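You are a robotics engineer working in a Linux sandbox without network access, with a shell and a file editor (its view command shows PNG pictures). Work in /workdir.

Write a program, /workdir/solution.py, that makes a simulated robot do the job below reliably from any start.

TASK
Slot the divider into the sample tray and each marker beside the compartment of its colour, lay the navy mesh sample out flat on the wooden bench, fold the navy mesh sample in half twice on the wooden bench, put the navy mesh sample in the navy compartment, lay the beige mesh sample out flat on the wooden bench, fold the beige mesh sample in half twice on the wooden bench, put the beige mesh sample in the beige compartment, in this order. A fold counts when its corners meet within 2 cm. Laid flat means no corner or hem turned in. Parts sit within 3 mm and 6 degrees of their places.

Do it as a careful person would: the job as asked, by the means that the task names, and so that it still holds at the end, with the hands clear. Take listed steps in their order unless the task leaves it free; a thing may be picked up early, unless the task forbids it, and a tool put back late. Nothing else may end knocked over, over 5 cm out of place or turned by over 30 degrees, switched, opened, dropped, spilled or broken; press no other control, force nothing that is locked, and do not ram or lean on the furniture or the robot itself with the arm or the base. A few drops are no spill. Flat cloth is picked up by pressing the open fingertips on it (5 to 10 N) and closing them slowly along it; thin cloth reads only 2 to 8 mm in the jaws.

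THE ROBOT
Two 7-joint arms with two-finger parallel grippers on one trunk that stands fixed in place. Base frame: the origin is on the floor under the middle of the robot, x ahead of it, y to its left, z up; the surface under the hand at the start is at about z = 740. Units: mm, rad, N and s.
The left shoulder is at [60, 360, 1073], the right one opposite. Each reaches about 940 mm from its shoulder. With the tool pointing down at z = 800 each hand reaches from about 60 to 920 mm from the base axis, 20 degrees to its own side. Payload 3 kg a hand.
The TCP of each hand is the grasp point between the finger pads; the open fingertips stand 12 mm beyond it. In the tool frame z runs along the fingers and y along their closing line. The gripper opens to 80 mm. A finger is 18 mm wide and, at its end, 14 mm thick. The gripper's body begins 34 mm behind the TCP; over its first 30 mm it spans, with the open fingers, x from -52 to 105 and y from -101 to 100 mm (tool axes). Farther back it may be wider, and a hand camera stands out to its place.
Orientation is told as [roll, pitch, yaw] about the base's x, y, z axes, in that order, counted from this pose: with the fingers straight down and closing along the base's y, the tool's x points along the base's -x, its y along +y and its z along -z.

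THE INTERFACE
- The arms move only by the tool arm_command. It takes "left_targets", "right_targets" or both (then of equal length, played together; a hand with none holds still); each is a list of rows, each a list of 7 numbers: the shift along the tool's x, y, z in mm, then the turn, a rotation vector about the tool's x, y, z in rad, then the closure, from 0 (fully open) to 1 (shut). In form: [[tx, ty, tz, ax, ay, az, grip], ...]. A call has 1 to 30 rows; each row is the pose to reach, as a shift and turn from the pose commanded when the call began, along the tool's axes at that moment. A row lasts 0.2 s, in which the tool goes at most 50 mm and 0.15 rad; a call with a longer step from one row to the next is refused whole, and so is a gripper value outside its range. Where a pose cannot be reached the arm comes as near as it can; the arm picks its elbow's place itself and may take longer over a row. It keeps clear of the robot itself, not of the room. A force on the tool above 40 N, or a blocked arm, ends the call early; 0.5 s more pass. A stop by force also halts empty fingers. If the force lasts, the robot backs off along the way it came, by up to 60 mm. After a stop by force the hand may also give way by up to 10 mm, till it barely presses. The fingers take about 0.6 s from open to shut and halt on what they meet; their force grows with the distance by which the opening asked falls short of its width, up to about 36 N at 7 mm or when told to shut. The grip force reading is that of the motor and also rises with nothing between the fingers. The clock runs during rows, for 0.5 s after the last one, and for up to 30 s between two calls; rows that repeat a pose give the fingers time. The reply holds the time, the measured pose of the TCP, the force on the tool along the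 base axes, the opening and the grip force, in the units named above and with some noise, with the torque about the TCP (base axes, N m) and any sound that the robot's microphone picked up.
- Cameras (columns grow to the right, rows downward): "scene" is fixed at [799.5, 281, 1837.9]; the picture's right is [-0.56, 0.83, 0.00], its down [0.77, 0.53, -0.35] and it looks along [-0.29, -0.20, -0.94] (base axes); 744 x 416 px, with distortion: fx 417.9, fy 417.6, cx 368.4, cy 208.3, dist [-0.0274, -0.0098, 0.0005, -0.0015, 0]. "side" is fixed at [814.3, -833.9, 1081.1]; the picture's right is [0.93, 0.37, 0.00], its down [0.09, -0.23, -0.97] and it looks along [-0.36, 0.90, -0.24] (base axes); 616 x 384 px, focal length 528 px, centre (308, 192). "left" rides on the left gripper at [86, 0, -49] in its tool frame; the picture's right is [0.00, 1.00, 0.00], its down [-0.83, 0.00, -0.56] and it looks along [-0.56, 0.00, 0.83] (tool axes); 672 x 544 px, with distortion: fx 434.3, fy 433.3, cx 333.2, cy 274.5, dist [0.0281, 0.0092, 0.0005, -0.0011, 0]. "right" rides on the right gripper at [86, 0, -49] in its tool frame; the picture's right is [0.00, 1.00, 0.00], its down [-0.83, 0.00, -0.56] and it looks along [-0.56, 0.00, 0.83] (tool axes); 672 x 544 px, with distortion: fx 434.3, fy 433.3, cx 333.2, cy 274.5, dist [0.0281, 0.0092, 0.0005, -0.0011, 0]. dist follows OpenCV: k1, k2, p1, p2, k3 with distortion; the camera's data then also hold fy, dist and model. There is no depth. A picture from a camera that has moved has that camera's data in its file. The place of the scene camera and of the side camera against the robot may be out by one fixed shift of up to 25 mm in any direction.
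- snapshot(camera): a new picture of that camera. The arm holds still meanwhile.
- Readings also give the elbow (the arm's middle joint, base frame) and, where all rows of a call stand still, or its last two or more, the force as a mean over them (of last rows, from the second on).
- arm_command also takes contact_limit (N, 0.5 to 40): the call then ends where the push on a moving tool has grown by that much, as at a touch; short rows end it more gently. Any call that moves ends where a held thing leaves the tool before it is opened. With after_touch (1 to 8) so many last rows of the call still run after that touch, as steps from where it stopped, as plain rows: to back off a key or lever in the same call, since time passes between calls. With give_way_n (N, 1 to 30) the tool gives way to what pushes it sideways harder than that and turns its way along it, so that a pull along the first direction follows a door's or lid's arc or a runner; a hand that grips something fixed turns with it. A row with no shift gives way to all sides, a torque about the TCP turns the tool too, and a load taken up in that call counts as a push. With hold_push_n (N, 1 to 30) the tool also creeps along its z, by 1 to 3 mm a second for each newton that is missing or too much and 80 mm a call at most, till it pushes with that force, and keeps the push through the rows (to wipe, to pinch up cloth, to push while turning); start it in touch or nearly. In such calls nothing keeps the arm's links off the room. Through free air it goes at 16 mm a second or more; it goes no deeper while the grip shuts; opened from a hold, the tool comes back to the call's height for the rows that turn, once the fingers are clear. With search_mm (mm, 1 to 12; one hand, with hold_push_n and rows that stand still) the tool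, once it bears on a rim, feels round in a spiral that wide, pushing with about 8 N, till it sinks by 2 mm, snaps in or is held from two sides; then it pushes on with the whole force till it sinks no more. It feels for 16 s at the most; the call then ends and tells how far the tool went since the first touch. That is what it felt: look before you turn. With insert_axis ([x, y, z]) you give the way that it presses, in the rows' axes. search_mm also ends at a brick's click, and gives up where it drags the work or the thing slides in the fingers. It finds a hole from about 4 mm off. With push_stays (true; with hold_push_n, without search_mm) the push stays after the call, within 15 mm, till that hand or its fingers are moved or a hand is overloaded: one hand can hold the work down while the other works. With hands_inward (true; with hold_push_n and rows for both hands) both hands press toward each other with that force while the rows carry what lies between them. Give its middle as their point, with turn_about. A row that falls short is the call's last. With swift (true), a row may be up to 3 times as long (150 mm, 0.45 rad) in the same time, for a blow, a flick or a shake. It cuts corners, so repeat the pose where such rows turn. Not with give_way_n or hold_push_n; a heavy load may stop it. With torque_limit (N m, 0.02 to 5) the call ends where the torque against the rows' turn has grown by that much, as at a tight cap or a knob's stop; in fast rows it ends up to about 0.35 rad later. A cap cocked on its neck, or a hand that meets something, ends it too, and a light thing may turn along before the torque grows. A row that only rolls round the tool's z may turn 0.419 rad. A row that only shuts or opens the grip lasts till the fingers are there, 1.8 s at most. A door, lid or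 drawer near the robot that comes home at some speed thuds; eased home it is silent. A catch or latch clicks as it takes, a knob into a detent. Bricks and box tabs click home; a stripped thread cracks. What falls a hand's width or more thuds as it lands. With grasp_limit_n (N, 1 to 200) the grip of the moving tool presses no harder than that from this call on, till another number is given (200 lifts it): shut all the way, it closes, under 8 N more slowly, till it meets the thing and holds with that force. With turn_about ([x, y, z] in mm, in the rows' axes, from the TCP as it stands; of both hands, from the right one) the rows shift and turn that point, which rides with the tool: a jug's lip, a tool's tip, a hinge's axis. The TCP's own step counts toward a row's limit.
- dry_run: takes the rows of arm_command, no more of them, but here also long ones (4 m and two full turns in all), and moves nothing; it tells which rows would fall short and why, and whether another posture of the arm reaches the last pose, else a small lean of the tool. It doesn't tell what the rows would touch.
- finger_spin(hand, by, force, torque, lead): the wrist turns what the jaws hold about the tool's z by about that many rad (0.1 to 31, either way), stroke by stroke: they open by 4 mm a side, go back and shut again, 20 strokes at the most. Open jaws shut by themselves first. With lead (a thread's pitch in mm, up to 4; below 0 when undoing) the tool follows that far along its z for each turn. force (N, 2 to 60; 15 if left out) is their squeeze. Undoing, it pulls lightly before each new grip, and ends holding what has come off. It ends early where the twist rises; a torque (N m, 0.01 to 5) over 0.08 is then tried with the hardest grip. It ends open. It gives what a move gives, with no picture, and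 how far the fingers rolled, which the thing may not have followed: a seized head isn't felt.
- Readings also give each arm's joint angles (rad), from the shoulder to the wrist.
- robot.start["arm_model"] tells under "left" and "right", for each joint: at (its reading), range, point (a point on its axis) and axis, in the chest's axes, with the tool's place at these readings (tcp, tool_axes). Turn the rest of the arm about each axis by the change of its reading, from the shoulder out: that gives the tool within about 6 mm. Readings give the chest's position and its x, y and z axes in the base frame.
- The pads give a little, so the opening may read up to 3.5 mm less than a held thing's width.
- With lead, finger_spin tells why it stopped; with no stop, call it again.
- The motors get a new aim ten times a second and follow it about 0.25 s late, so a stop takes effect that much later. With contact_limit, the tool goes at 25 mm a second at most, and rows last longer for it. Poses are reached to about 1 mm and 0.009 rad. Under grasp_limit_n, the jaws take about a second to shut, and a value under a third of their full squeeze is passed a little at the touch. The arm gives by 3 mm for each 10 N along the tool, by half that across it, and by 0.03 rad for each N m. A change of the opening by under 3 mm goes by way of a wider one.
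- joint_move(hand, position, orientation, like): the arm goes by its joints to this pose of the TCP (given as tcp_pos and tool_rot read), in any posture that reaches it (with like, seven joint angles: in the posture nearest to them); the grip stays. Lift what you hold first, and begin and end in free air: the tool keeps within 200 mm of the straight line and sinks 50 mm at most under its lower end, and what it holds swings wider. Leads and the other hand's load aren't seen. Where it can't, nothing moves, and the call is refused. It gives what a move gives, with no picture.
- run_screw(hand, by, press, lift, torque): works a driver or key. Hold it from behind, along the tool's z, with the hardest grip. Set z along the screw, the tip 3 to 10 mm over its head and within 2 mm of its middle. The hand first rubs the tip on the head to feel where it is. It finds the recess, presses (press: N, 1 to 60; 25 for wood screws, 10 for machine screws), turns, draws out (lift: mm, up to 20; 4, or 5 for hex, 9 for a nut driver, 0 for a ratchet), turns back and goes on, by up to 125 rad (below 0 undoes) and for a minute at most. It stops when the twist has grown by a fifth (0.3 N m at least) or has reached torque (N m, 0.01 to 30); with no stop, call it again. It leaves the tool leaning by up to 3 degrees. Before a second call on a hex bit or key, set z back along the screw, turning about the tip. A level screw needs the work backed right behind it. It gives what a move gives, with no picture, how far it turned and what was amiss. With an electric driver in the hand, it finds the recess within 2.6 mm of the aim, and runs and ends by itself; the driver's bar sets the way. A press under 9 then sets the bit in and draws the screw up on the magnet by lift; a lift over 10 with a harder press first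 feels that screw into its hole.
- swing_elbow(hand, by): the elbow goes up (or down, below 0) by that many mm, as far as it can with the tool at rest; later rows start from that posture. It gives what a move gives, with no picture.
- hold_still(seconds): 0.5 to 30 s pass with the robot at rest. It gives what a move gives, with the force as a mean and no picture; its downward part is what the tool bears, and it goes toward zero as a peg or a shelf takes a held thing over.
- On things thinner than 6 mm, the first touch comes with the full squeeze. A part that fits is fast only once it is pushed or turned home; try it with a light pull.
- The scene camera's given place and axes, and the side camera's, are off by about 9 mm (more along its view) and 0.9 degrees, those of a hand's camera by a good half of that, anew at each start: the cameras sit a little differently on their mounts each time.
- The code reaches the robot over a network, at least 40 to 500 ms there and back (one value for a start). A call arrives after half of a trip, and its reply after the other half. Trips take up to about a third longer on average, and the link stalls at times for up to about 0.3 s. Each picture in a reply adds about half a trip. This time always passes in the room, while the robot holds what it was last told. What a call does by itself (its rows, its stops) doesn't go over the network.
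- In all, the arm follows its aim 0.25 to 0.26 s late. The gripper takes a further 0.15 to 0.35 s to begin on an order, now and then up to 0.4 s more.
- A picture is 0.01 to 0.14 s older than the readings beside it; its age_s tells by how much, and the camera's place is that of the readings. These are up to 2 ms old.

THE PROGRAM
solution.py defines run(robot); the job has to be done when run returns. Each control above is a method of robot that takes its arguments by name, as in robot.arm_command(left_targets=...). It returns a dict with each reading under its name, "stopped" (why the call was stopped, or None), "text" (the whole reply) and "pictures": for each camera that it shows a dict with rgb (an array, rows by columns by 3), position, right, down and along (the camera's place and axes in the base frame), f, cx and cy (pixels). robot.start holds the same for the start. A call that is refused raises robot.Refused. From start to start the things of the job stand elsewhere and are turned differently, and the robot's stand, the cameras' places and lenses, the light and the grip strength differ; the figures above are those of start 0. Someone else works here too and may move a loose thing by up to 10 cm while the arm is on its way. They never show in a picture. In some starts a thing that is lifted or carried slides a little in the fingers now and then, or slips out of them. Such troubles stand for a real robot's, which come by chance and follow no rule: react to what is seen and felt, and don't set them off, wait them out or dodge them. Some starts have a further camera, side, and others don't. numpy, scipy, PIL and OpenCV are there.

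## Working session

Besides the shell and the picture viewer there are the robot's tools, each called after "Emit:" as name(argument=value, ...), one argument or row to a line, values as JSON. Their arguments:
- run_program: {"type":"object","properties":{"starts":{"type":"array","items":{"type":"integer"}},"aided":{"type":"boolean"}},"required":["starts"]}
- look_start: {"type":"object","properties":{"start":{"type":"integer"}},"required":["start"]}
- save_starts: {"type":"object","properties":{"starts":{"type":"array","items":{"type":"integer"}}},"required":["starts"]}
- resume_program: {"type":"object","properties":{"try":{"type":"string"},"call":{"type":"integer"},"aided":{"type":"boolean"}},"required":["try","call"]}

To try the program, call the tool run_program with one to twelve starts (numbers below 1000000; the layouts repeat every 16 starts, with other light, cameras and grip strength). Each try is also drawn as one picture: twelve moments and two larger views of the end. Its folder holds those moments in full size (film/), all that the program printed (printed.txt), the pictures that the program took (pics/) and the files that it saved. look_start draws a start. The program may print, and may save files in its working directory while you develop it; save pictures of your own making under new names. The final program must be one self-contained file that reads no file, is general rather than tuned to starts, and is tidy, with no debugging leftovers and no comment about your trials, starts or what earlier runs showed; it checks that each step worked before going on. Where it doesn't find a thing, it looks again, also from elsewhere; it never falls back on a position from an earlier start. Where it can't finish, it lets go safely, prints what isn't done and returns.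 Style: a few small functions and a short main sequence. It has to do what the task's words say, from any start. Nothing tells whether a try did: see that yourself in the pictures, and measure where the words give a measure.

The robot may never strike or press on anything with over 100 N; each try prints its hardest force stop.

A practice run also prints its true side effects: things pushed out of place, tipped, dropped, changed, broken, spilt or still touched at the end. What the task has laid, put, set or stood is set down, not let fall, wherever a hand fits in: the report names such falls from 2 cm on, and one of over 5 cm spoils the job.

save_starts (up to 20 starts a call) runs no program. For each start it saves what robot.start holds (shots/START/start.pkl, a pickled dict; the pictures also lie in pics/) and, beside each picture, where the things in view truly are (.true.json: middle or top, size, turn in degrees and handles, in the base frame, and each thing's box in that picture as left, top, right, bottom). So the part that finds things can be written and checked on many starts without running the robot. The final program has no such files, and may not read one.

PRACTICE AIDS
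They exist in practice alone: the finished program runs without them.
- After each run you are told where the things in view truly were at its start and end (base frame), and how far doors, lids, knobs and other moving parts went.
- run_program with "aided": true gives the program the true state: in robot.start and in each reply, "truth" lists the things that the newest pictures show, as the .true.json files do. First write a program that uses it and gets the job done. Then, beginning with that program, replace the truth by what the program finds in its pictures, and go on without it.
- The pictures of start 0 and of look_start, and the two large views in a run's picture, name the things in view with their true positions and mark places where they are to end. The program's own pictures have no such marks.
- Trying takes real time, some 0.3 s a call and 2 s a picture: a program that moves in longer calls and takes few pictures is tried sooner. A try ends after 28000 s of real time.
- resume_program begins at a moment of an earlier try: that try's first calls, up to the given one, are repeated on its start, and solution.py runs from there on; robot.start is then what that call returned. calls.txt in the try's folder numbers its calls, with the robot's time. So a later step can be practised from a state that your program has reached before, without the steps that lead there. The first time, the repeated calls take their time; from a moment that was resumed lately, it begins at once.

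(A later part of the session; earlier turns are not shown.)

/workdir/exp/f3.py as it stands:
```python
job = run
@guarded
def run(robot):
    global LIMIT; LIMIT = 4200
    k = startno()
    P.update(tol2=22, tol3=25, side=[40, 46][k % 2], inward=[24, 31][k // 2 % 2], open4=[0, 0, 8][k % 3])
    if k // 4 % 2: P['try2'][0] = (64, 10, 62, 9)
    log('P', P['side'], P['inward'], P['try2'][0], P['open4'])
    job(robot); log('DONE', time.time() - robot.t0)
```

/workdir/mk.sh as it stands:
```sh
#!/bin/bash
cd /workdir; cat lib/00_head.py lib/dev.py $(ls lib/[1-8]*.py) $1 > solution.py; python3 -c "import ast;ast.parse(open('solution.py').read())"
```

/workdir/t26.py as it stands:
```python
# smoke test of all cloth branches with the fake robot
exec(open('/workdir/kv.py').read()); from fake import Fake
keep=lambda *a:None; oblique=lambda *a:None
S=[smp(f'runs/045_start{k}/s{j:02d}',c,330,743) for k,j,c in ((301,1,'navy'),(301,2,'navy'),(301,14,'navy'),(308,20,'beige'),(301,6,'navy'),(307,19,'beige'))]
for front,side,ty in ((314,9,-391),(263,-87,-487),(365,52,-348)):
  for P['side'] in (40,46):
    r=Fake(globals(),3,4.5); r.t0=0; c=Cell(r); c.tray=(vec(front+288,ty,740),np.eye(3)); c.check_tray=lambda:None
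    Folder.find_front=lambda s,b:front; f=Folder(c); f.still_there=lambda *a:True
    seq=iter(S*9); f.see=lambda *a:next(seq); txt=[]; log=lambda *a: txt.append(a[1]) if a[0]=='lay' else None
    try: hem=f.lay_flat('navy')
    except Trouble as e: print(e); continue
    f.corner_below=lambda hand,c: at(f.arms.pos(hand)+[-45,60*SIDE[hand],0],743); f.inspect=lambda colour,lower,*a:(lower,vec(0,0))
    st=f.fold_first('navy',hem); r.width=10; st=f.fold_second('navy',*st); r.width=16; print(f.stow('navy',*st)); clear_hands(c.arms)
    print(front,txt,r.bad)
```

```bash
cd /workdir && cat lib/60_cloth.py
```

```text
# ---------------------------------------------------------------- seeing the samples

LONG, SHORT = 378.0, 291.0      # a sample's hems
PITCH = 5.6                     # from thread to thread of its weave


def grown(mask, by):
    """A mask widened by so many pixels, or narrowed if that is below 0."""
    disc = cv2.getStructuringElement(cv2.MORPH_ELLIPSE, (2 * abs(by) + 1,) * 2)
    return (cv2.dilate if by > 0 else cv2.erode)(mask.astype(np.uint8), disc) > 0


def largest(mask):
    labels, _ = ndimage.label(mask)
    return mask & (labels == np.bincount(labels[mask], minlength=1).argmax())


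def unit(direction):
    return heading(bearing(direction))


class Corner(NamedTuple):
    point: np.ndarray
    legs: np.ndarray        # along its two edges; the second is a quarter turn to the left of the first
    clear: float            # how far from the corner the cloth is smooth and its edges straight
    run: int                # its place along the outline, which runs anticlockwise
    smooth: np.ndarray      # for each leg, whether a pinch along it would find smooth cloth


class Sample:
    """A mesh sample as one picture shows it, redrawn from straight above at a pixel for each millimetre."""

    def __init__(self, views, colour, centre, reach=330, z=BENCH + 3):
        self.views, view = views, views[0]
        self.origin, steps = vec(centre[0] - reach, centre[1] - reach, z), np.arange(2 * reach)
        pixels = view.pixels(self.origin + lattice(steps, steps, [0])).reshape(2 * reach, -1, 2).astype(np.float32)
        self.seen = view.shows(pixels)
        rgb = blur(view.rgb, 0.4 * view.inner[0, 0] / np.linalg.norm(view.place - at(centre, z)))
        rgb = np.clip(cv2.remap(rgb, pixels, None, cv2.INTER_CUBIC, borderMode=cv2.BORDER_REPLICATE), 0, 255)
        self.tone = np.log((rgb + 12) / (280 - rgb))
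        self.weave, self.twist, bare = self.find_weave()
        blueness = blur(np.log((rgb[..., 2] + 12) / (rgb[..., 0] + 12)), 2)
        blue = blueness - np.median(blueness[bare] if bare.any() else blueness) > 0.4
        self.mask = self.find_mask(grown(blue, -2) if colour == "navy" else ~grown(blue, 6), bare | (blue != (colour == "navy")))
        self.area = self.mask.sum()
        if self.area:
            ring = max(cv2.findContours(self.mask.astype(np.uint8), cv2.RETR_EXTERNAL, cv2.CHAIN_APPROX_NONE)[0], key=len)[:, 0]
            run = np.r_[0, np.cumsum(np.linalg.norm(np.diff(ring, axis=0), axis=1))]
            self.outline = self.origin + np.stack([np.interp(np.arange(run[-1]), run, k) for k in (ring[:, 1], ring[:, 0], 0 * run)], 1)
            self.middle = self.origin + [*ndimage.center_of_mass(self.mask), 0]
            self.cut = self.value(ndimage.binary_erosion(self.seen, iterations=12), self.outline) < 0.5
            self.whole = not self.cut.any()
        self.corners = self.find_corners() if self.area > 2000 else []

    def value(self, image, points):
        return sample(image.astype(np.float32), (points - self.origin)[..., 1::-1])

    def box(self):
        """The least rectangle round the outline: its middle, its axes and its sides, the longer first."""
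        middle, sides, degrees = cv2.minAreaRect(self.outline[:, :2].astype(np.float32))
        angle = wrap(np.radians(degrees) + (sides[0] < sides[1]) * np.pi / 2, np.pi, np.pi / 2)
        return at(middle, BENCH), heading(angle), heading(angle - np.pi / 2), max(sides), min(sides)

    def is_flat(self):
        """Whether it shows four corners, its hems at full length between them, its full area and no hump."""
        corners = np.array([corner.point for corner in self.corners])
        if len(corners) != 4:
            return False
        hems = np.sort(np.linalg.norm(corners - np.roll(corners, 1, 0), axis=1))
        usual, highest = np.percentile(self.height[grown(self.mask, -4)], [50, 99.9])
        return np.abs(hems - [SHORT, SHORT, LONG, LONG]).max() < 16 and self.area > 0.97 * LONG * SHORT and highest < usual + 9

    def is_folded(self):
        """Whether it is a rectangle of half its area or less."""
        *_, length, width = self.box()
        return 0.8 * length * width < self.area < 0.6 * LONG * SHORT

    def outer_corner(self, point, legs):
        """The corner near a point that all layers together make, or None."""
        rim = (self.outline[~self.cut] - point) @ legs.T
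        rim = rim[(abs(rim) < 45).all(1)]
        return at(point + np.percentile(rim, 8, axis=0) @ legs, self.origin[2]) if len(rim) > 40 else None

    def lifted(self, points, inward=0):
        """The true places of points of the drawing, going by the heights there or a step inward."""
        eye, z = self.views[0].camera()[0], self.value(self.height, points + inward)[..., None]
        return eye + (points - eye) * (z - eye[2]) / (self.origin[2] - eye[2])

    def top_corner(self, point, legs, level, below):
        """The top layer's corner near a point: the innermost square step in the heights up to its level, from less than below."""
        insets = np.arange(-25, 50)
        points, score = at(point, self.origin[2]) + lattice(insets, insets) @ legs, 3
        for leg, inward in (legs, legs[::-1]):
            lines = points[:, None, None] + np.arange(5, 36, 5)[:, None] * (leg + np.linspace(-0.24, 0.24, 7)[:, None, None] * inward)
            far, outer, inner, deep = (self.value(self.height, lines + inward * step) for step in (-9, -3, 3, 9))
            slope = np.clip(deep - inner, 0, None) * 0.6 + np.clip(outer - far, 0, 1.5) * 0.4
            steps = np.clip(inner - outer - slope, -1, 3) * (outer < below) * (inner + deep > 2 * level - 4.5)
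            score = np.minimum(score, steps.mean(2).max(1))
        labels, count = ndimage.label(score.reshape(len(insets), -1) > 1.4)
        corners = [points[labels.ravel() == label + 1] for label in range(count)]
        corners = [near[near @ legs.sum(0) > (near @ legs.sum(0)).max() - 6].mean(0) for near in corners if len(near) > 4]
        corner = max(corners, key=lambda corner: corner @ legs.sum(0), default=None)
        return None if corner is None else self.lifted(corner, 6 * legs.sum(0))

    def is_hem(self, start, length):
        """Whether a stretch of the outline runs with the weave and lies low, as a hem does and a fold does not."""
        runs = start + np.arange(20, length - 20, 5)
        ahead, behind = (self.outline[(runs + step) % len(self.outline)] for step in (10, -10))
        inside, angles = (ahead + behind) / 2 + np.cross(UP, ahead - behind) * 0.7, np.arctan2(*(ahead - behind).T[1::-1])
        cos, sin = (self.value(part(4 * self.twist), inside) for part in (np.cos, np.sin))
        along = abs(wrap(np.arctan2(sin, cos) / 4 - angles, np.pi / 2)) < 0.2
        return along.mean() > 0.75 and np.percentile(self.value(self.height, inside), 35) < BENCH + 13

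    def long_hems(self):
        """Pairs of corners with a long hem between them; seen from that hem, the left one comes first."""
        pairs = [(a, b, (b.run - a.run) % len(self.outline)) for a, b in zip(self.corners, self.corners[1:] + self.corners[:1])]
        return [(a, b) for a, b, length in pairs if -55 < length - LONG < 45 and a.smooth[0] and b.smooth[1] and self.is_hem(a.run, length)]

    def smooth(self, points, directions, reach):
        """Which of these lines, given by their middles, run over one layer of smooth cloth."""
        lines = points[:, None] + directions[:, None] * np.linspace(-reach, reach, 13)[:, None]
        twist = np.hypot(*(self.value(part(4 * self.twist), lines).mean(1) for part in (np.cos, np.sin)))
        return (self.value(self.weave * self.mask, lines).min(1) > 2) & (twist > 0.8)

    def threads(self, inset):
        """Long threads that show from end to end: their worth, a smooth place up to inset from each end, and the way inward."""
        field = np.dstack([np.cos(4 * self.twist), np.sin(4 * self.twist), self.weave * self.mask])

        def follow(points, angles):
            cos, sin, weave = np.moveaxis(self.value(field, points), -1, 0)
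            return wrap(np.arctan2(sin, cos) / 4, np.pi / 2, angles), weave > 1.6

        seeds = grid(self.middle, 270, 6)
        places = [np.tile(seeds[follow(seeds, 0)[1]], (4, 1))]
        angles, showing = [np.repeat(np.arange(4) * np.pi / 2, len(places[0]) // 4)], []
        for step in range(96 if len(places[0]) else 0):
            angle, woven = follow(places[-1], angles[-1])
            angles.append(angle)
            places.append(places[-1] + 4 * heading(angle))
            showing.append(woven & (abs(angle - angles[max(1, step - 3)]) < 0.15))
        places, angles, threads = np.array(places), np.array(angles[1:]), []
        steps = np.cumprod(showing, 0).sum(0)
        for k in np.flatnonzero(steps > 73):
            spare = np.clip((steps[k] - 65) // 2, 8, inset // 4)
            ends, turned = places[[spare, steps[k] - spare], k], angles[[spare, steps[k] - spare], k]
            inward = heading(turned + [0, np.pi])
            beside = np.array([ends + inward * ahead + np.cross(inward, UP) * aside for ahead in (0, 24) for aside in (-11, 11)])
            there, woven = follow(beside, turned)
            if woven.all() and abs(there - turned).max() < 0.11:
                threads.append((4 * steps[k] - 150 * np.ptp(angles[:steps[k], k]), self.lifted(ends), inward))
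        return threads

    @cached_property
    def depth(self):
        """How far each pixel lies inside the outline."""
        return ndimage.distance_transform_edt(self.mask)

    def sweep_heights(self, levels):
        """How badly the pictures agree at each pixel, were the cloth at each of these heights."""
        eye, costs = self.views[0].camera()[0], []
        for z in levels:
            scale = (z - eye[2]) / (self.origin[2] - eye[2])
            plane = np.c_[[0, scale, 0], [scale, 0, 0], eye + (self.origin - eye) * scale]
            first, *others = (cv2.warpPerspective(view.detail, view.camera()[1] @ (plane - np.outer(view.camera()[0], UP)), self.mask.shape,
                                                  flags=cv2.WARP_INVERSE_MAP | cv2.INTER_CUBIC) for view in self.views)
            costs.append(blur(sum((other - first) ** 2 for other in others), 2))
        return np.array(costs)

    @cached_property
    def height(self):
        """The z of the cloth at each pixel."""
        levels = np.arange(BENCH - 8, BENCH + 76, 2)
        costs = self.sweep_heights(levels)
        best = costs.argmin(0).clip(1, len(levels) - 2)
        below, here, above = (np.take_along_axis(costs, best[None] + k, 0)[0] for k in (-1, 0, 1))
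        height = levels[best] + np.clip((below - above) / (below - 2 * here + above + 1e-6), -2, 2)
        return np.where(self.mask, cv2.medianBlur(height.astype(np.float32), 5), BENCH)

    def find_weave(self):
        """How clearly threads cross at each pixel, their direction up to a quarter turn, and where all is smooth."""
        grey = self.tone.mean(2)
        grey -= blur(grey, 2.5)
        x, y = np.indices(grey.shape, np.float32) * np.float32(2 * np.pi / PITCH)
        angles, waves = np.arange(12, dtype=np.float32) * np.float32(np.pi / 12), []
        for angle in angles:
            phase = x * np.cos(angle) + y * np.sin(angle)
            waves.append(np.hypot(blur(grey * np.cos(phase), 4), blur(grey * np.sin(phase), 4)))
        waves = np.array(waves)
        crossed, floor = np.minimum(waves[:6], waves[6:]), np.sort(waves, 0)[3]
        noise = np.percentile(floor[self.seen], 30)
        twist = np.angle(np.tensordot(np.exp(4j * angles[:6]), crossed ** 2, 1)) / 4
        return blur(crossed.max(0), 2) / (blur(floor, 3) + 1.3 * noise) * self.seen, twist, self.seen & (waves.max(0) < 5 * noise)

    def find_mask(self, coloured, other):
        """The largest woven patch of the right colour, out to the sharpest edge round it."""
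        woven = grown(grown(coloured & (self.weave > 3), -4), 4)
        patch = largest(ndimage.binary_fill_holes(grown(woven, 14)))
        inside = grown(patch, -14) & coloured
        outside = ~grown(patch, 10) | (other & ~grown(inside, 4)) | ~self.seen
        smooth = blur(self.tone, 1.6)
        slope = np.hypot(*(np.linalg.norm(np.gradient(smooth, axis=k), axis=2) for k in (0, 1)))
        cost = (np.sqrt(slope / slope.max()) * 60000).astype(np.uint16)
        return largest(flood(cost, grown(inside, -4), outside))

    def find_corners(self):
        """The square corners of the outline whose edges run with the weave."""
        ring, corners = self.outline, []
        ahead, behind = np.roll(ring, -25, 0) - ring, np.roll(ring, 25, 0) - ring
        bend = np.linalg.norm(ahead + behind, axis=1) * self.value(self.mask, ring + (ahead + behind) / 4)
        for i in np.flatnonzero((bend > 22) & ~self.cut & (bend == ndimage.maximum_filter1d(bend, 50, mode="wrap"))):
            sides = [ring[(i + way * np.arange(6, 120)) % len(ring)] for way in (1, -1)]
            legs = np.array([unit(side[25:40].mean(0) - side[:15].mean(0)) for side in sides])
            normals = np.cross(UP, legs)[:, :2]
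            if abs(legs[0] @ legs[1]) > 0.3:
                continue
            point = at(np.linalg.solve(normals, [normal @ side[:30, :2].mean(0) for normal, side in zip(normals, sides)]), ring[0, 2])
            legs = np.array([heading(bearing(legs.sum(0)) + turn) for turn in (-np.pi / 4, np.pi / 4)])
            twist = self.twist[tuple((point + legs.sum(0) * 20 - self.origin)[:2].astype(int).clip(0, len(self.twist) - 1))]
            straight = [np.argmax(np.r_[abs(np.cross(leg, side - point)[:, 2]) > 3 + np.arange(114) / 8, True]) + 6
                        for leg, side in zip(legs, sides)]
            steps = lattice(*[np.arange(14, 120, 4)] * 2)
            rough = self.value(self.weave, point + steps @ legs) < 2
            clear = min(*straight, steps[rough].sum(1).min(initial=120))
            if abs(wrap(twist - bearing(legs[0]), np.pi / 2)) < 0.2 and clear > 40:
                smooth = self.smooth(point + [[40, 22], [22, 40]] @ legs, legs, 24)
                corners.append(Corner(self.lifted(point, 10 * legs.sum(0)) if self.views[1:] else point, legs, clear, i, smooth))
        return corners


def flood(cost, inside, outside):
    """Where the flood from inside arrives first, when both floods rise through the costs."""
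    for level in np.percentile(cost[~inside & ~outside], np.linspace(4, 100, 25)) if inside.any() else ():
        low = (cost <= level)
        for _ in range(6):
            inside = inside | (grown(inside, 1) & low & ~outside)
            outside = outside | (grown(outside, 1) & low & ~inside)
    return inside
```

```bash
cd /workdir && sed -i 's/at(f.arms.pos(hand)+\[-45,60\*SIDE\[hand\],0\],743)/at(f.arms.pos(hand)+[-45,(189-f.width()\/2)*SIDE[hand],0],743)/' t26.py && ./mk.sh exp/f3.py && timeout 500 python3 t26.py
```

```text
the navy sample would not lie flat
the navy sample would not lie flat
False
263 ['drag', 'thread', 'drag', 'drag', 'hem'] []
False
263 ['drag', 'thread', 'drag', 'drag', 'hem'] []
the navy sample would not lie flat
the navy sample would not lie flat
```

Emit:
run_program(
  starts=[312,313,314,315,316,317,318,319,320,321,322,323],
)

```text
start 312: the program ran to its end; ended at 1063 s after 571 calls; force stops 0; side effects: none; picture: runs/046_start312/film.png
truly, at the start (base frame, mm): tray divider middle [812.0, -66.0, 767.0], turned -91.0 degrees; navy marker middle [698.0, -178.0, 761.0], turned 83.0 degrees; beige marker middle [640.0, -13.0, 761.0], turned 62.0 degrees; navy mesh sample middle [456.0, 306.0, 756.0]; wooden bench top [723.0, -260.0, 740.0], turned -90.0 degrees; navy compartment top [503.0, -369.0, 746.0], turned -90.0 degrees; beige mesh sample middle [776.0, 333.0, 757.0]; beige compartment top [703.0, -369.0, 746.0], turned -90.0 degrees; sample tray middle [603.0, -400.0, 755.0], turned -90.0 degrees; divider rest middle [782.0, -66.0, 749.0], turned -91.0 degrees
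truly, at the end (base frame, mm): tray divider middle [596.0, -362.0, 764.0], turned 90.0 degrees; navy marker middle [496.0, -512.0, 777.0], turned 91.0 degrees; beige marker middle [696.0, -512.0, 777.0], turned 90.0 degrees; navy mesh sample middle [514.0, 8.0, 743.0]; wooden bench top [723.0, -260.0, 740.0], turned -90.0 degrees; navy compartment top [496.0, -362.0, 746.0], turned -90.0 degrees; beige mesh sample middle [776.0, 333.0, 757.0]; beige compartment top [696.0, -362.0, 746.0], turned -90.0 degrees
Stopped: the navy sample would not stay neatly folded. Not done: lay out, fold and stow the navy sample; lay out, fold and stow the beige sample; check that the parts are still in their slots.

start 313: the program ran to its end; ended at 1047 s after 487 calls; force stops 0; side effects: none; picture: runs/046_start313/film.png
truly, at the start (base frame, mm): tray divider middle [820.0, -67.0, 767.0], turned -92.0 degrees; navy marker middle [777.0, -89.0, 770.0], turned -153.0 degrees; beige marker middle [731.0, -18.0, 768.0], turned -178.0 degrees; navy mesh sample middle [456.0, 306.0, 756.0]; wooden bench top [723.0, -260.0, 740.0], turned -90.0 degrees; navy compartment top [503.0, -369.0, 746.0], turned -90.0 degrees; beige mesh sample middle [757.0, 314.0, 756.0]; beige compartment top [703.0, -369.0, 746.0], turned -90.0 degrees; sample tray middle [603.0, -400.0, 755.0], turned -90.0 degrees; divider rest middle [790.0, -65.0, 749.0], turned -92.0 degrees
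truly, at the end (base frame, mm): tray divider middle [597.0, -370.0, 764.0], turned -90.0 degrees; navy marker middle [498.0, -521.0, 777.0], turned -89.0 degrees; beige marker middle [698.0, -520.0, 777.0], turned -90.0 degrees; navy mesh sample middle [519.0, -3.0, 742.0]; wooden bench top [723.0, -260.0, 740.0], turned -90.0 degrees; navy compartment top [497.0, -370.0, 746.0], turned -90.0 degrees; beige mesh sample middle [757.0, 314.0, 756.0]; beige compartment top [697.0, -370.0, 746.0], turned -90.0 degrees
Stopped: the navy sample would not stay neatly folded. Not done: lay out, fold and stow the navy sample; lay out, fold and stow the beige sample; check that the parts are still in their slots.

start 314: the program crashed; ended at 1822 s after 886 calls; force stops 0; side effects: none; picture: runs/046_start314/film.png
truly, at the start (base frame, mm): tray divider middle [767.0, -9.0, 767.0], turned -92.0 degrees; navy marker middle [713.0, -119.0, 770.0], turned 28.0 degrees; beige marker middle [620.0, 33.0, 761.0], turned 4.0 degrees; navy mesh sample middle [406.0, 357.0, 756.0]; wooden bench top [673.0, -210.0, 740.0], turned -90.0 degrees; navy compartment top [453.0, -319.0, 746.0], turned -90.0 degrees; beige mesh sample middle [712.0, 360.0, 756.0]; beige compartment top [653.0, -319.0, 746.0], turned -90.0 degrees; divider rest middle [737.0, -8.0, 749.0], turned -92.0 degrees; sample tray middle [553.0, -350.0, 755.0], turned -90.0 degrees
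truly, at the end (base frame, mm): tray divider middle [546.0, -319.0, 764.0], turned -91.0 degrees; navy marker middle [445.0, -469.0, 777.0], turned 90.0 degrees; beige marker middle [645.0, -470.0, 777.0], turned 90.0 degrees; navy mesh sample middle [440.0, -324.0, 756.0]; wooden bench top [673.0, -210.0, 740.0], turned -90.0 degrees; navy compartment top [446.0, -318.0, 746.0], turned -90.0 degrees; beige mesh sample middle [461.0, 46.0, 742.0]; beige compartment top [646.0, -319.0, 746.0], turned -90.0 degrees; divider rest middle [738.0, -8.0, 749.0], turned -92.0 degrees; sample tray middle [546.0, -350.0, 755.0], turned -90.0 degrees
truly, parts that move: light switch rocker turns from -7 (shut) to 7 (open) degrees: 7 at the start, 7 to 7 on the way, 7 at the end
dev time limit

start 315: the program ran to its end; ended at 904 s after 480 calls; force stops 0; side effects: none; picture: runs/046_start315/film.png
truly, at the start (base frame, mm): tray divider middle [813.0, -50.0, 767.0], turned -90.0 degrees; navy marker middle [714.0, -122.0, 766.0], turned 176.0 degrees; beige marker middle [673.0, -19.0, 761.0], turned -153.0 degrees; navy mesh sample middle [456.0, 307.0, 756.0]; wooden bench top [723.0, -260.0, 740.0], turned -90.0 degrees; navy compartment top [503.0, -369.0, 746.0], turned -90.0 degrees; beige mesh sample middle [777.0, 330.0, 756.0]; beige compartment top [703.0, -369.0, 746.0], turned -90.0 degrees; sample tray middle [603.0, -400.0, 755.0], turned -90.0 degrees; divider rest middle [783.0, -50.0, 749.0], turned -90.0 degrees
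truly, at the end (base frame, mm): tray divider middle [599.0, -359.0, 764.0], turned 90.0 degrees; navy marker middle [498.0, -509.0, 777.0], turned 91.0 degrees; beige marker middle [698.0, -510.0, 777.0], turned -90.0 degrees; navy mesh sample middle [517.0, 10.0, 742.0]; wooden bench top [723.0, -260.0, 740.0], turned -90.0 degrees; navy compartment top [499.0, -359.0, 746.0], turned -90.0 degrees; beige mesh sample middle [777.0, 330.0, 756.0]; beige compartment top [699.0, -359.0, 746.0], turned -90.0 degrees
Stopped: the navy sample would not stay neatly folded. Not done: lay out, fold and stow the navy sample; lay out, fold and stow the beige sample; check that the parts are still in their slots.

start 316: the program ran to its end; ended at 1398 s after 748 calls; force stops 0; side effects: none; picture: runs/046_start316/film.png
truly, at the start (base frame, mm): tray divider middle [865.0, -23.0, 767.0], turned -94.0 degrees; navy marker middle [814.0, -89.0, 770.0], turned 162.0 degrees; beige marker middle [769.0, 72.0, 765.0], turned 142.0 degrees; navy mesh sample middle [506.0, 357.0, 756.0]; wooden bench top [773.0, -210.0, 740.0], turned -90.0 degrees; navy compartment top [553.0, -319.0, 746.0], turned -90.0 degrees; beige mesh sample middle [851.0, 387.0, 756.0]; beige compartment top [753.0, -319.0, 746.0], turned -90.0 degrees; sample tray middle [653.0, -350.0, 755.0], turned -90.0 degrees; divider rest middle [835.0, -21.0, 749.0], turned -94.0 degrees
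truly, at the end (base frame, mm): tray divider middle [649.0, -315.0, 764.0], turned -90.0 degrees; navy marker middle [549.0, -464.0, 777.0], turned 90.0 degrees; beige marker middle [749.0, -465.0, 777.0], turned 90.0 degrees; navy mesh sample middle [542.0, 53.0, 742.0]; wooden bench top [773.0, -210.0, 740.0], turned -90.0 degrees; navy compartment top [549.0, -314.0, 746.0], turned -90.0 degrees; beige mesh sample middle [851.0, 387.0, 756.0]; beige compartment top [749.0, -314.0, 746.0], turned -90.0 degrees
Stopped: the navy sample would not stay neatly folded. Not done: lay out, fold and stow the navy sample; lay out, fold and stow the beige sample; check that the parts are still in their slots.

start 317: the program ran to its end; ended at 1068 s after 585 calls; force stops 0; side effects: none; picture: runs/046_start317/film.png
truly, at the start (base frame, mm): tray divider middle [820.0, -67.0, 767.0], turned -91.0 degrees; navy marker middle [730.0, -165.0, 768.0], turned 20.0 degrees; beige marker middle [656.0, 20.0, 761.0], turned 140.0 degrees; navy mesh sample middle [456.0, 307.0, 756.0]; wooden bench top [723.0, -260.0, 740.0], turned -90.0 degrees; navy compartment top [503.0, -369.0, 746.0], turned -90.0 degrees; beige mesh sample middle [774.0, 330.0, 756.0]; beige compartment top [703.0, -369.0, 746.0], turned -90.0 degrees; sample tray middle [603.0, -400.0, 755.0], turned -90.0 degrees; divider rest middle [790.0, -66.0, 749.0], turned -91.0 degrees
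truly, at the end (base frame, mm): tray divider middle [597.0, -361.0, 764.0], turned 90.0 degrees; navy marker middle [496.0, -511.0, 777.0], turned 90.0 degrees; beige marker middle [695.0, -512.0, 777.0], turned 90.0 degrees; navy mesh sample middle [516.0, 9.0, 742.0]; wooden bench top [723.0, -260.0, 740.0], turned -90.0 degrees; navy compartment top [497.0, -360.0, 746.0], turned -90.0 degrees; beige mesh sample middle [774.0, 330.0, 756.0]; beige compartment top [697.0, -361.0, 746.0], turned -90.0 degrees
Stopped: the navy sample would not stay neatly folded. Not done: lay out, fold and stow the navy sample; lay out, fold and stow the beige sample; check that the parts are still in their slots.

start 318: the program ran to its end; ended at 1398 s after 647 calls; force stops 0; side effects: none; picture: runs/046_start318/film.png
truly, at the start (base frame, mm): tray divider middle [813.0, -50.0, 767.0], turned -90.0 degrees; navy marker middle [682.0, -184.0, 761.0], turned 118.0 degrees; beige marker middle [674.0, -34.0, 761.0], turned -106.0 degrees; navy mesh sample middle [456.0, 307.0, 756.0]; wooden bench top [723.0, -260.0, 740.0], turned -90.0 degrees; navy compartment top [503.0, -369.0, 746.0], turned -90.0 degrees; beige mesh sample middle [766.0, 289.0, 756.0]; beige compartment top [703.0, -369.0, 746.0], turned -90.0 degrees; sample tray middle [603.0, -400.0, 755.0], turned -90.0 degrees; divider rest middle [783.0, -50.0, 749.0], turned -90.0 degrees
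truly, at the end (base frame, mm): tray divider middle [598.0, -365.0, 764.0], turned 90.0 degrees; navy marker middle [498.0, -516.0, 777.0], turned 90.0 degrees; beige marker middle [698.0, -515.0, 777.0], turned -90.0 degrees; navy mesh sample middle [519.0, 12.0, 743.0]; wooden bench top [723.0, -260.0, 740.0], turned -90.0 degrees; navy compartment top [498.0, -365.0, 746.0], turned -90.0 degrees; beige mesh sample middle [766.0, 289.0, 755.0]; beige compartment top [698.0, -365.0, 746.0], turned -90.0 degrees
Stopped: the navy sample would not stay neatly folded. Not done: lay out, fold and stow the navy sample; lay out, fold and stow the beige sample; check that the parts are still in their slots.

start 319: the program ran to its end; ended at 1388 s after 700 calls; force stops 0; side effects: none; picture: runs/046_start319/film.png
truly, at the start (base frame, mm): tray divider middle [821.0, -83.0, 767.0], turned -101.0 degrees; navy marker middle [765.0, -91.0, 770.0], turned 102.0 degrees; beige marker middle [747.0, 95.0, 761.0], turned -148.0 degrees; navy mesh sample middle [456.0, 307.0, 756.0]; wooden bench top [723.0, -260.0, 740.0], turned -90.0 degrees; navy compartment top [503.0, -369.0, 746.0], turned -90.0 degrees; beige mesh sample middle [791.0, 328.0, 756.0]; beige compartment top [703.0, -369.0, 746.0], turned -90.0 degrees; sample tray middle [603.0, -400.0, 755.0], turned -90.0 degrees; divider rest middle [792.0, -77.0, 749.0], turned -101.0 degrees
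truly, at the end (base frame, mm): tray divider middle [601.0, -371.0, 764.0], turned -90.0 degrees; navy marker middle [501.0, -521.0, 777.0], turned 90.0 degrees; beige marker middle [701.0, -521.0, 777.0], turned -90.0 degrees; navy mesh sample middle [519.0, -6.0, 742.0]; wooden bench top [723.0, -260.0, 740.0], turned -90.0 degrees; navy compartment top [501.0, -370.0, 746.0], turned -90.0 degrees; beige mesh sample middle [791.0, 328.0, 756.0]; beige compartment top [701.0, -371.0, 746.0], turned -90.0 degrees
Stopped: the navy sample would not stay neatly folded. Not done: lay out, fold and stow the navy sample; lay out, fold and stow the beige sample; check that the parts are still in their slots.

start 320: the program crashed; ended at 1697 s after 818 calls; force stops 0; side effects: sample navy is still touched; picture: runs/046_start320/film.png
truly, at the start (base frame, mm): tray divider middle [813.0, 50.0, 767.0], turned -90.0 degrees; navy marker middle [784.0, -104.0, 752.0], turned -119.0 degrees; beige marker middle [712.0, 119.0, 766.0], turned -161.0 degrees; navy mesh sample middle [456.0, 407.0, 756.0]; wooden bench top [723.0, -160.0, 740.0], turned -90.0 degrees; navy compartment top [503.0, -269.0, 746.0], turned -90.0 degrees; beige mesh sample middle [768.0, 385.0, 757.0]; beige compartment top [703.0, -269.0, 746.0], turned -90.0 degrees; sample tray middle [603.0, -300.0, 755.0], turned -90.0 degrees
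truly, at the end (base frame, mm): tray divider middle [597.0, -267.0, 764.0], turned 90.0 degrees; navy marker middle [498.0, -417.0, 777.0], turned -90.0 degrees; beige marker middle [698.0, -417.0, 777.0], turned -90.0 degrees; navy mesh sample middle [512.0, 99.0, 752.0]; wooden bench top [723.0, -160.0, 740.0], turned -90.0 degrees; navy compartment top [497.0, -267.0, 746.0], turned -90.0 degrees; beige mesh sample middle [758.0, 380.0, 756.0]; beige compartment top [697.0, -266.0, 746.0], turned -90.0 degrees; sample tray middle [597.0, -297.0, 755.0], turned -90.0 degrees; divider rest middle [786.0, 51.0, 749.0], turned -92.0 degrees
dev time limit

start 321: the program ran to its end; ended at 1155 s after 519 calls; force stops 0; side effects: none; picture: runs/046_start321/film.png
truly, at the start (base frame, mm): tray divider middle [813.0, -100.0, 767.0], turned -90.0 degrees; navy marker middle [663.0, -133.0, 761.0], turned 16.0 degrees; beige marker middle [677.0, 32.0, 761.0], turned -132.0 degrees; navy mesh sample middle [456.0, 256.0, 756.0]; wooden bench top [723.0, -310.0, 740.0], turned -90.0 degrees; navy compartment top [503.0, -419.0, 746.0], turned -90.0 degrees; beige mesh sample middle [781.0, 281.0, 756.0]; beige compartment top [703.0, -419.0, 746.0], turned -90.0 degrees; sample tray middle [603.0, -450.0, 755.0], turned -90.0 degrees; divider rest middle [783.0, -100.0, 749.0], turned -90.0 degrees
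truly, at the end (base frame, mm): tray divider middle [599.0, -414.0, 764.0], turned 90.0 degrees; navy marker middle [498.0, -565.0, 777.0], turned 90.0 degrees; beige marker middle [698.0, -565.0, 777.0], turned -90.0 degrees; navy mesh sample middle [519.0, -45.0, 742.0]; wooden bench top [723.0, -310.0, 740.0], turned -90.0 degrees; navy compartment top [499.0, -414.0, 746.0], turned -90.0 degrees; beige mesh sample middle [781.0, 281.0, 756.0]; beige compartment top [699.0, -414.0, 746.0], turned -90.0 degrees
Stopped: the navy sample would not stay neatly folded. Not done: lay out, fold and stow the navy sample; lay out, fold and stow the beige sample; check that the parts are still in their slots.

start 322: the program ran to its end; ended at 1484 s after 816 calls; force stops 0; side effects: sample navy is still touched; picture: runs/046_start322/film.png
truly, at the start (base frame, mm): tray divider middle [770.0, 3.0, 767.0], turned -87.0 degrees; navy marker middle [647.0, -62.0, 761.0], turned 11.0 degrees; beige marker middle [587.0, 71.0, 761.0], turned -93.0 degrees; navy mesh sample middle [406.0, 357.0, 756.0]; wooden bench top [673.0, -210.0, 740.0], turned -90.0 degrees; navy compartment top [453.0, -319.0, 746.0], turned -90.0 degrees; beige mesh sample middle [731.0, 338.0, 757.0]; beige compartment top [653.0, -319.0, 746.0], turned -90.0 degrees; divider rest middle [740.0, 1.0, 749.0], turned -87.0 degrees; sample tray middle [553.0, -350.0, 755.0], turned -90.0 degrees
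truly, at the end (base frame, mm): tray divider middle [548.0, -317.0, 764.0], turned -91.0 degrees; navy marker middle [446.0, -466.0, 777.0], turned 90.0 degrees; beige marker middle [646.0, -468.0, 777.0], turned -91.0 degrees; navy mesh sample middle [397.0, 434.0, 890.0]; wooden bench top [673.0, -210.0, 740.0], turned -90.0 degrees; navy compartment top [448.0, -316.0, 746.0], turned -90.0 degrees; beige mesh sample middle [730.0, 338.0, 757.0]; beige compartment top [648.0, -317.0, 746.0], turned -90.0 degrees
Stopped: the navy sample is out of reach. Not done: lay out, fold and stow the navy sample; lay out, fold and stow the beige sample; check that the parts are still in their slots.

start 323: the program crashed; ended at 1925 s after 902 calls; force stops 0; side effects: sample navy is still touched; picture: runs/046_start323/film.png
truly, at the start (base frame, mm): tray divider middle [763.0, -150.0, 767.0], turned -90.0 degrees; navy marker middle [633.0, -270.0, 761.0], turned 85.0 degrees; beige marker middle [690.0, -14.0, 767.0], turned -85.0 degrees; navy mesh sample middle [406.0, 207.0, 756.0]; wooden bench top [673.0, -360.0, 740.0], turned -90.0 degrees; navy compartment top [453.0, -469.0, 746.0], turned -90.0 degrees; beige mesh sample middle [732.0, 214.0, 756.0]; beige compartment top [653.0, -469.0, 746.0], turned -90.0 degrees; sample tray middle [553.0, -500.0, 755.0], turned -90.0 degrees
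truly, at the end (base frame, mm): tray divider middle [550.0, -463.0, 764.0], turned 90.0 degrees; navy marker middle [450.0, -614.0, 777.0], turned 90.0 degrees; beige marker middle [650.0, -615.0, 777.0], turned -90.0 degrees; navy mesh sample middle [558.0, -91.0, 748.0]; wooden bench top [673.0, -360.0, 740.0], turned -90.0 degrees; navy compartment top [450.0, -463.0, 746.0], turned -90.0 degrees; beige mesh sample middle [731.0, 200.0, 755.0]; beige compartment top [650.0, -464.0, 746.0], turned -90.0 degrees; divider rest middle [735.0, -150.0, 749.0], turned -90.0 degrees; sample tray middle [550.0, -494.0, 755.0], turned -90.0 degrees
dev time limit
```

```bash
cd /workdir; cat sm.sh; for k in 312 313 315; do echo == $k; grep -v '^  #' runs/046_start$k/log.txt | sed -n '/RIGID/,$p' | cut -c1-170 | head -70; done
```

```text
#!/bin/bash
# sm.sh run [pattern]: short logs of a run
date; for d in /workdir/runs/$1_*; do echo "== $(basename $d)"; grep -v "^  #" $d/log.txt | grep -E "${2:-.}" | sed 's/\.0\b//g' | cut -c1-${3:-130}; done
== 312
RIGID 627.777
zone 313.252 8.41 0.0
see s01 navy 55361 True [438.0, 299.0] 274 258 128.7 [120, 64] 
lay wide 0 0
still right [0.22, 0.85]
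pinched [6.7, 4.9] [[480.0, 404.0, 758.0], [406.0, 173.0, 755.0]] 6 0
taut True 242.373 360.524
see s02 navy 70120 True [649.0, 36.0] 381 315 59.5 [120, 80] 
lay hem -1 0
still left [2.41, 0.18]
still right [0.21, 3.06]
pinched [4.2, 4.3] [[601.0, 209.0, 755.0], [476.0, -12.0, 755.0]] 6 1
taut True 254.061 259.8
see s03 navy 112566 True [515.0, 6.0] 383 299 90.0 [120, 120, 120, 120] FLAT
FLAT navy 1114.225
still left [1.36, 0.88]
still right [1.78, 2.37]
pinched [4.5, 4.2] [[381.0, 137.0, 756.0], [380.0, -124.0, 755.0]] 6 0
below left []
below right []
STRIP False
STACK False
see s04 navy 109290 True [517.0, 13.0] 386 301 89.4 [120, 120, 120, 120] 
lay hem -1 0
still left [1.06, 0.97]
still right [1.0, 0.46]
pinched [5.2, 4.4] [[384.0, 149.0, 755.0], [385.0, -111.0, 756.0]] 6 1
see s05 navy 112296 True [515.0, 16.0] 382 302 88.6 [120, 120, 120, 120] FLAT
FLAT navy 1425.198
still left [0.3, 0.84]
still right [2.06, 0.44]
pinched [4.4, 3.9] [[384.0, 149.0, 756.0], [380.0, -109.0, 756.0]] 6 0
below left []
below right []
STRIP False
STACK False
see s06 navy 107792 True [516.0, 13.0] 386 299 90.0 [120, 120, 120, 120] 
lay hem -1 0
still left [0.15, 0.97]
still right [2.91, 1.9]
pinched [4.2, 4.1] [[381.0, 144.0, 756.0], [385.0, -117.0, 755.0]] 6 1
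see s07 navy 112446 True [520.0, 13.0] 381 301 89.8 [120, 120, 120, 120] FLAT
FLAT navy 1643.193
still left [0.49, 1.73]
still right [0.34, 1.09]
pinched [4.2, 4.1] [[383.0, 144.0, 756.0], [386.0, -115.0, 756.0]] 6 0
below left []
below right []
STRIP False
STACK False
see s08 navy 106364 False [514.0, 11.0] 386 298 89.6 [120, 120, 120, 120] 
see s09 navy 106674 True [515.0, 13.0] 386 297 90.0 [120, 120, 120, 120] 
lay hem -1 0
still left [0.3, 0.91]
still right [0.95, 0.62]
pinched [4.1, 5.3] [[379.0, 146.0, 755.0], [384.0, -114.0, 756.0]] 6 1
see s10 navy 110821 True [520.0, 14.0] 380 304 88.0 [120, 99, 120, 120] 
lay hem 1 0
still left [1.89, 0.18]
still right [1.12, 3.64]
pinched [6.4, 4.7] [[655.0, 140.0, 756.0], [625.0, -115.0, 756.0]] 6 1
taut True 256.075 259.806
see s11 navy 102782 True [541.0, -4.0] 380 301 91.9 [62, 76, 120, 120] 
lay hem 1 0
still left [2.43, 0.22]
still right [0.49, 2.37]
pinched [5.5, 4.5] [[670.0, 129.0, 756.0], [680.0, -129.0, 755.0]] 6 1
taut True 258.11 261.904
see s12 navy 112815 True [527.0, 7.0] 380 301 89.2 [120, 120, 120, 120] FLAT
FLAT navy 2053.005
== 313
RIGID 727.933
zone 313.403 -0.863 0.0
see s01 navy 55487 True [438.0, 300.0] 274 258 128.7 [120, 52] 
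lay wide 0 0
still right [0.24, 1.22]
pinched [5.1, 4.6] [[480.0, 403.0, 758.0], [404.0, 179.0, 755.0]] 6 0
taut True 236.451 362.8
see s02 navy 73375 True [640.0, 23.0] 385 299 64.0 [120, 92] 
lay hem -1 0
still left [2.02, 0.99]
still right [0.37, 1.9]
pinched [5.6, 4.5] [[576.0, 189.0, 756.0], [473.0, -18.0, 756.0]] 6 1
taut True 231.344 247.401
see s03 navy 110474 True [508.0, -4.0] 385 296 89.0 [120, 120, 120, 120] FLAT
FLAT navy 1220.596
still left [4.32, 0.78]
still right [1.21, 1.6]
pinched [3.9, 3.3] [[382.0, 121.0, 756.0], [375.0, -120.0, 756.0]] 6 0
below left []
below right []
STRIP False
STACK False
see s04 navy 111960 False [511.0, -6.0] 379 303 88.2 [120, 120] 
see s05 navy 112246 True [511.0, -6.0] 379 305 88.2 [120, 120, 120, 120] FLAT
FLAT navy 1428.205
still left [2.25, 1.94]
still right [0.15, 0.24]
pinched [4.2, 4.2] [[379.0, 123.0, 756.0], [376.0, -125.0, 755.0]] 6 0
below left [[-32.0, 12.0]]
below right []
STRIP False
STACK False
see s06 navy 103571 False [507.0, -5.0] 399 280 89.6 [120, 120] 
see s07 navy 104402 True [508.0, -1.0] 399 281 89.5 [120, 120, 120, 120] 
lay hem -1 0
still left [2.32, 1.87]
still right [0.17, 1.14]
pinched [4.3, 3.3] [[384.0, 126.0, 755.0], [383.0, -124.0, 756.0]] 6 1
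see s08 navy 111792 True [514.0, -9.0] 381 302 89.3 [120, 120, 120, 120] FLAT
FLAT navy 1676.239
still left [1.44, 0.81]
still right [1.95, 0.11]
pinched [4.2, 4.2] [[381.0, 116.0, 756.0], [374.0, -128.0, 755.0]] 6 0
below left []
below right []
STRIP False
STACK False
see s09 navy 112680 True [519.0, 3.0] 379 302 90.0 [120, 120, 120, 120] FLAT
FLAT navy 1792.421
still left [1.31, 0.87]
still right [2.02, 1.1]
pinched [4.1, 4.2] [[383.0, 128.0, 756.0], [387.0, -124.0, 756.0]] 6 0
below left []
below right []
STRIP False
STACK False
see s10 navy 112533 False [520.0, 1.0] 381 301 89.5 [120, 120, 120, 120] FLAT
see s11 navy 112730 True [520.0, 1.0] 381 301 89.5 [120, 120, 120, 120] FLAT
FLAT navy 1929.517
still left [2.75, 1.66]
still right [0.9, 0.37]
pinched [4.2, 3.4] [[386.0, 128.0, 755.0], [383.0, -122.0, 756.0]] 6 0
below left []
below right [[-12.0, -26.0]]
STRIP False
STACK False
see s12 navy 110989 False [514.0, -8.0] 380 301 88.3 [120, 120, 120] 
see s13 navy 111381 True [513.0, -7.0] 380 301 88.1 [120, 120, 120, 120] FLAT
FLAT navy 2085.63
still left [2.81, 0.7]
== 315
RIGID 674.497
zone 313.672 9.162 0.0
see s01 navy 55550 True [438.0, 300.0] 275 258 128.8 [120, 60] 
lay wide 0 0
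still right [0.99, 1.44]
pinched [5.4, 4.4] [[481.0, 403.0, 758.0], [402.0, 178.0, 755.0]] 6 0
taut True 238.244 361.101
see s02 navy 73005 True [639.0, 43.0] 389 300 65.7 [120, 88] 
lay hem -1 0
still left [2.11, 0.37]
still right [0.71, 1.48]
pinched [4.7, 4.6] [[581.0, 209.0, 755.0], [472.0, -6.0, 755.0]] 6 1
taut True 239.933 250.9
see s03 navy 112310 True [519.0, 10.0] 381 304 88.6 [120, 120, 120, 120] FLAT
FLAT navy 1129.759
still left [0.36, 1.5]
still right [0.37, 2.49]
pinched [4.3, 3.3] [[384.0, 138.0, 756.0], [384.0, -111.0, 755.0]] 6 0
below left []
below right []
STRIP False
STACK False
see s04 navy 111696 False [512.0, 11.0] 382 298 91.7 [120, 120, 120] 
see s05 navy 111969 True [511.0, 12.0] 382 299 92.3 [120, 120, 120, 120] FLAT
FLAT navy 1328.556
still left [1.99, 0.62]
still right [1.63, 2.39]
pinched [4.3, 4.6] [[375.0, 129.0, 756.0], [381.0, -118.0, 755.0]] 6 0
below left []
below right []
STRIP False
STACK False
see s06 navy 112609 False [518.0, 8.0] 381 301 89.6 [120, 120] 
see s07 navy 112663 True [517.0, 8.0] 380 303 88.9 [120, 120, 120, 120] FLAT
FLAT navy 1472.648
still left [0.59, 1.1]
still right [1.69, 2.25]
pinched [4.4, 4.3] [[383.0, 134.0, 756.0], [381.0, -114.0, 755.0]] 6 0
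below left [[-24.0, 15.0]]
below right []
STRIP False
STACK False
see s08 navy 112764 False [519.0, 4.0] 382 301 90.5 [120, 120, 120] 
see s09 navy 112708 True [519.0, 6.0] 382 301 90.5 [120, 120, 120, 120] FLAT
FLAT navy 1586.315
still left [2.9, 1.07]
still right [1.66, 2.75]
pinched [4.4, 4.2] [[383.0, 128.0, 755.0], [382.0, -120.0, 756.0]] 6 0
below left []
below right []
STRIP False
STACK False
see s10 navy 112469 False [518.0, 9.0] 381 299 90.0 [120, 120, 120] 
see s11 navy 112476 True [518.0, 9.0] 381 299 90.0 [120, 120, 120, 120] FLAT
FLAT navy 1701.994
still left [2.19, 0.29]
still right [1.03, 2.03]
pinched [4.9, 5.4] [[384.0, 133.0, 756.0], [384.0, -115.0, 755.0]] 6 0
below left [[-29.0, 20.0]]
below right []
STRIP False
STACK False
see s12 navy 111981 False [517.0, 11.0] 379 300 90.5 [120, 120] 
see s13 navy 111960 True [517.0, 11.0] 380 300 90.5 [120, 120, 120, 120] FLAT
FLAT navy 1816.931
still left [2.33, 0.46]
still right [1.61, 1.05]
pinched [4.5, 4.5] [[384.0, 132.0, 756.0], [382.0, -115.0, 756.0]] 6 0
below left []
below right []
```

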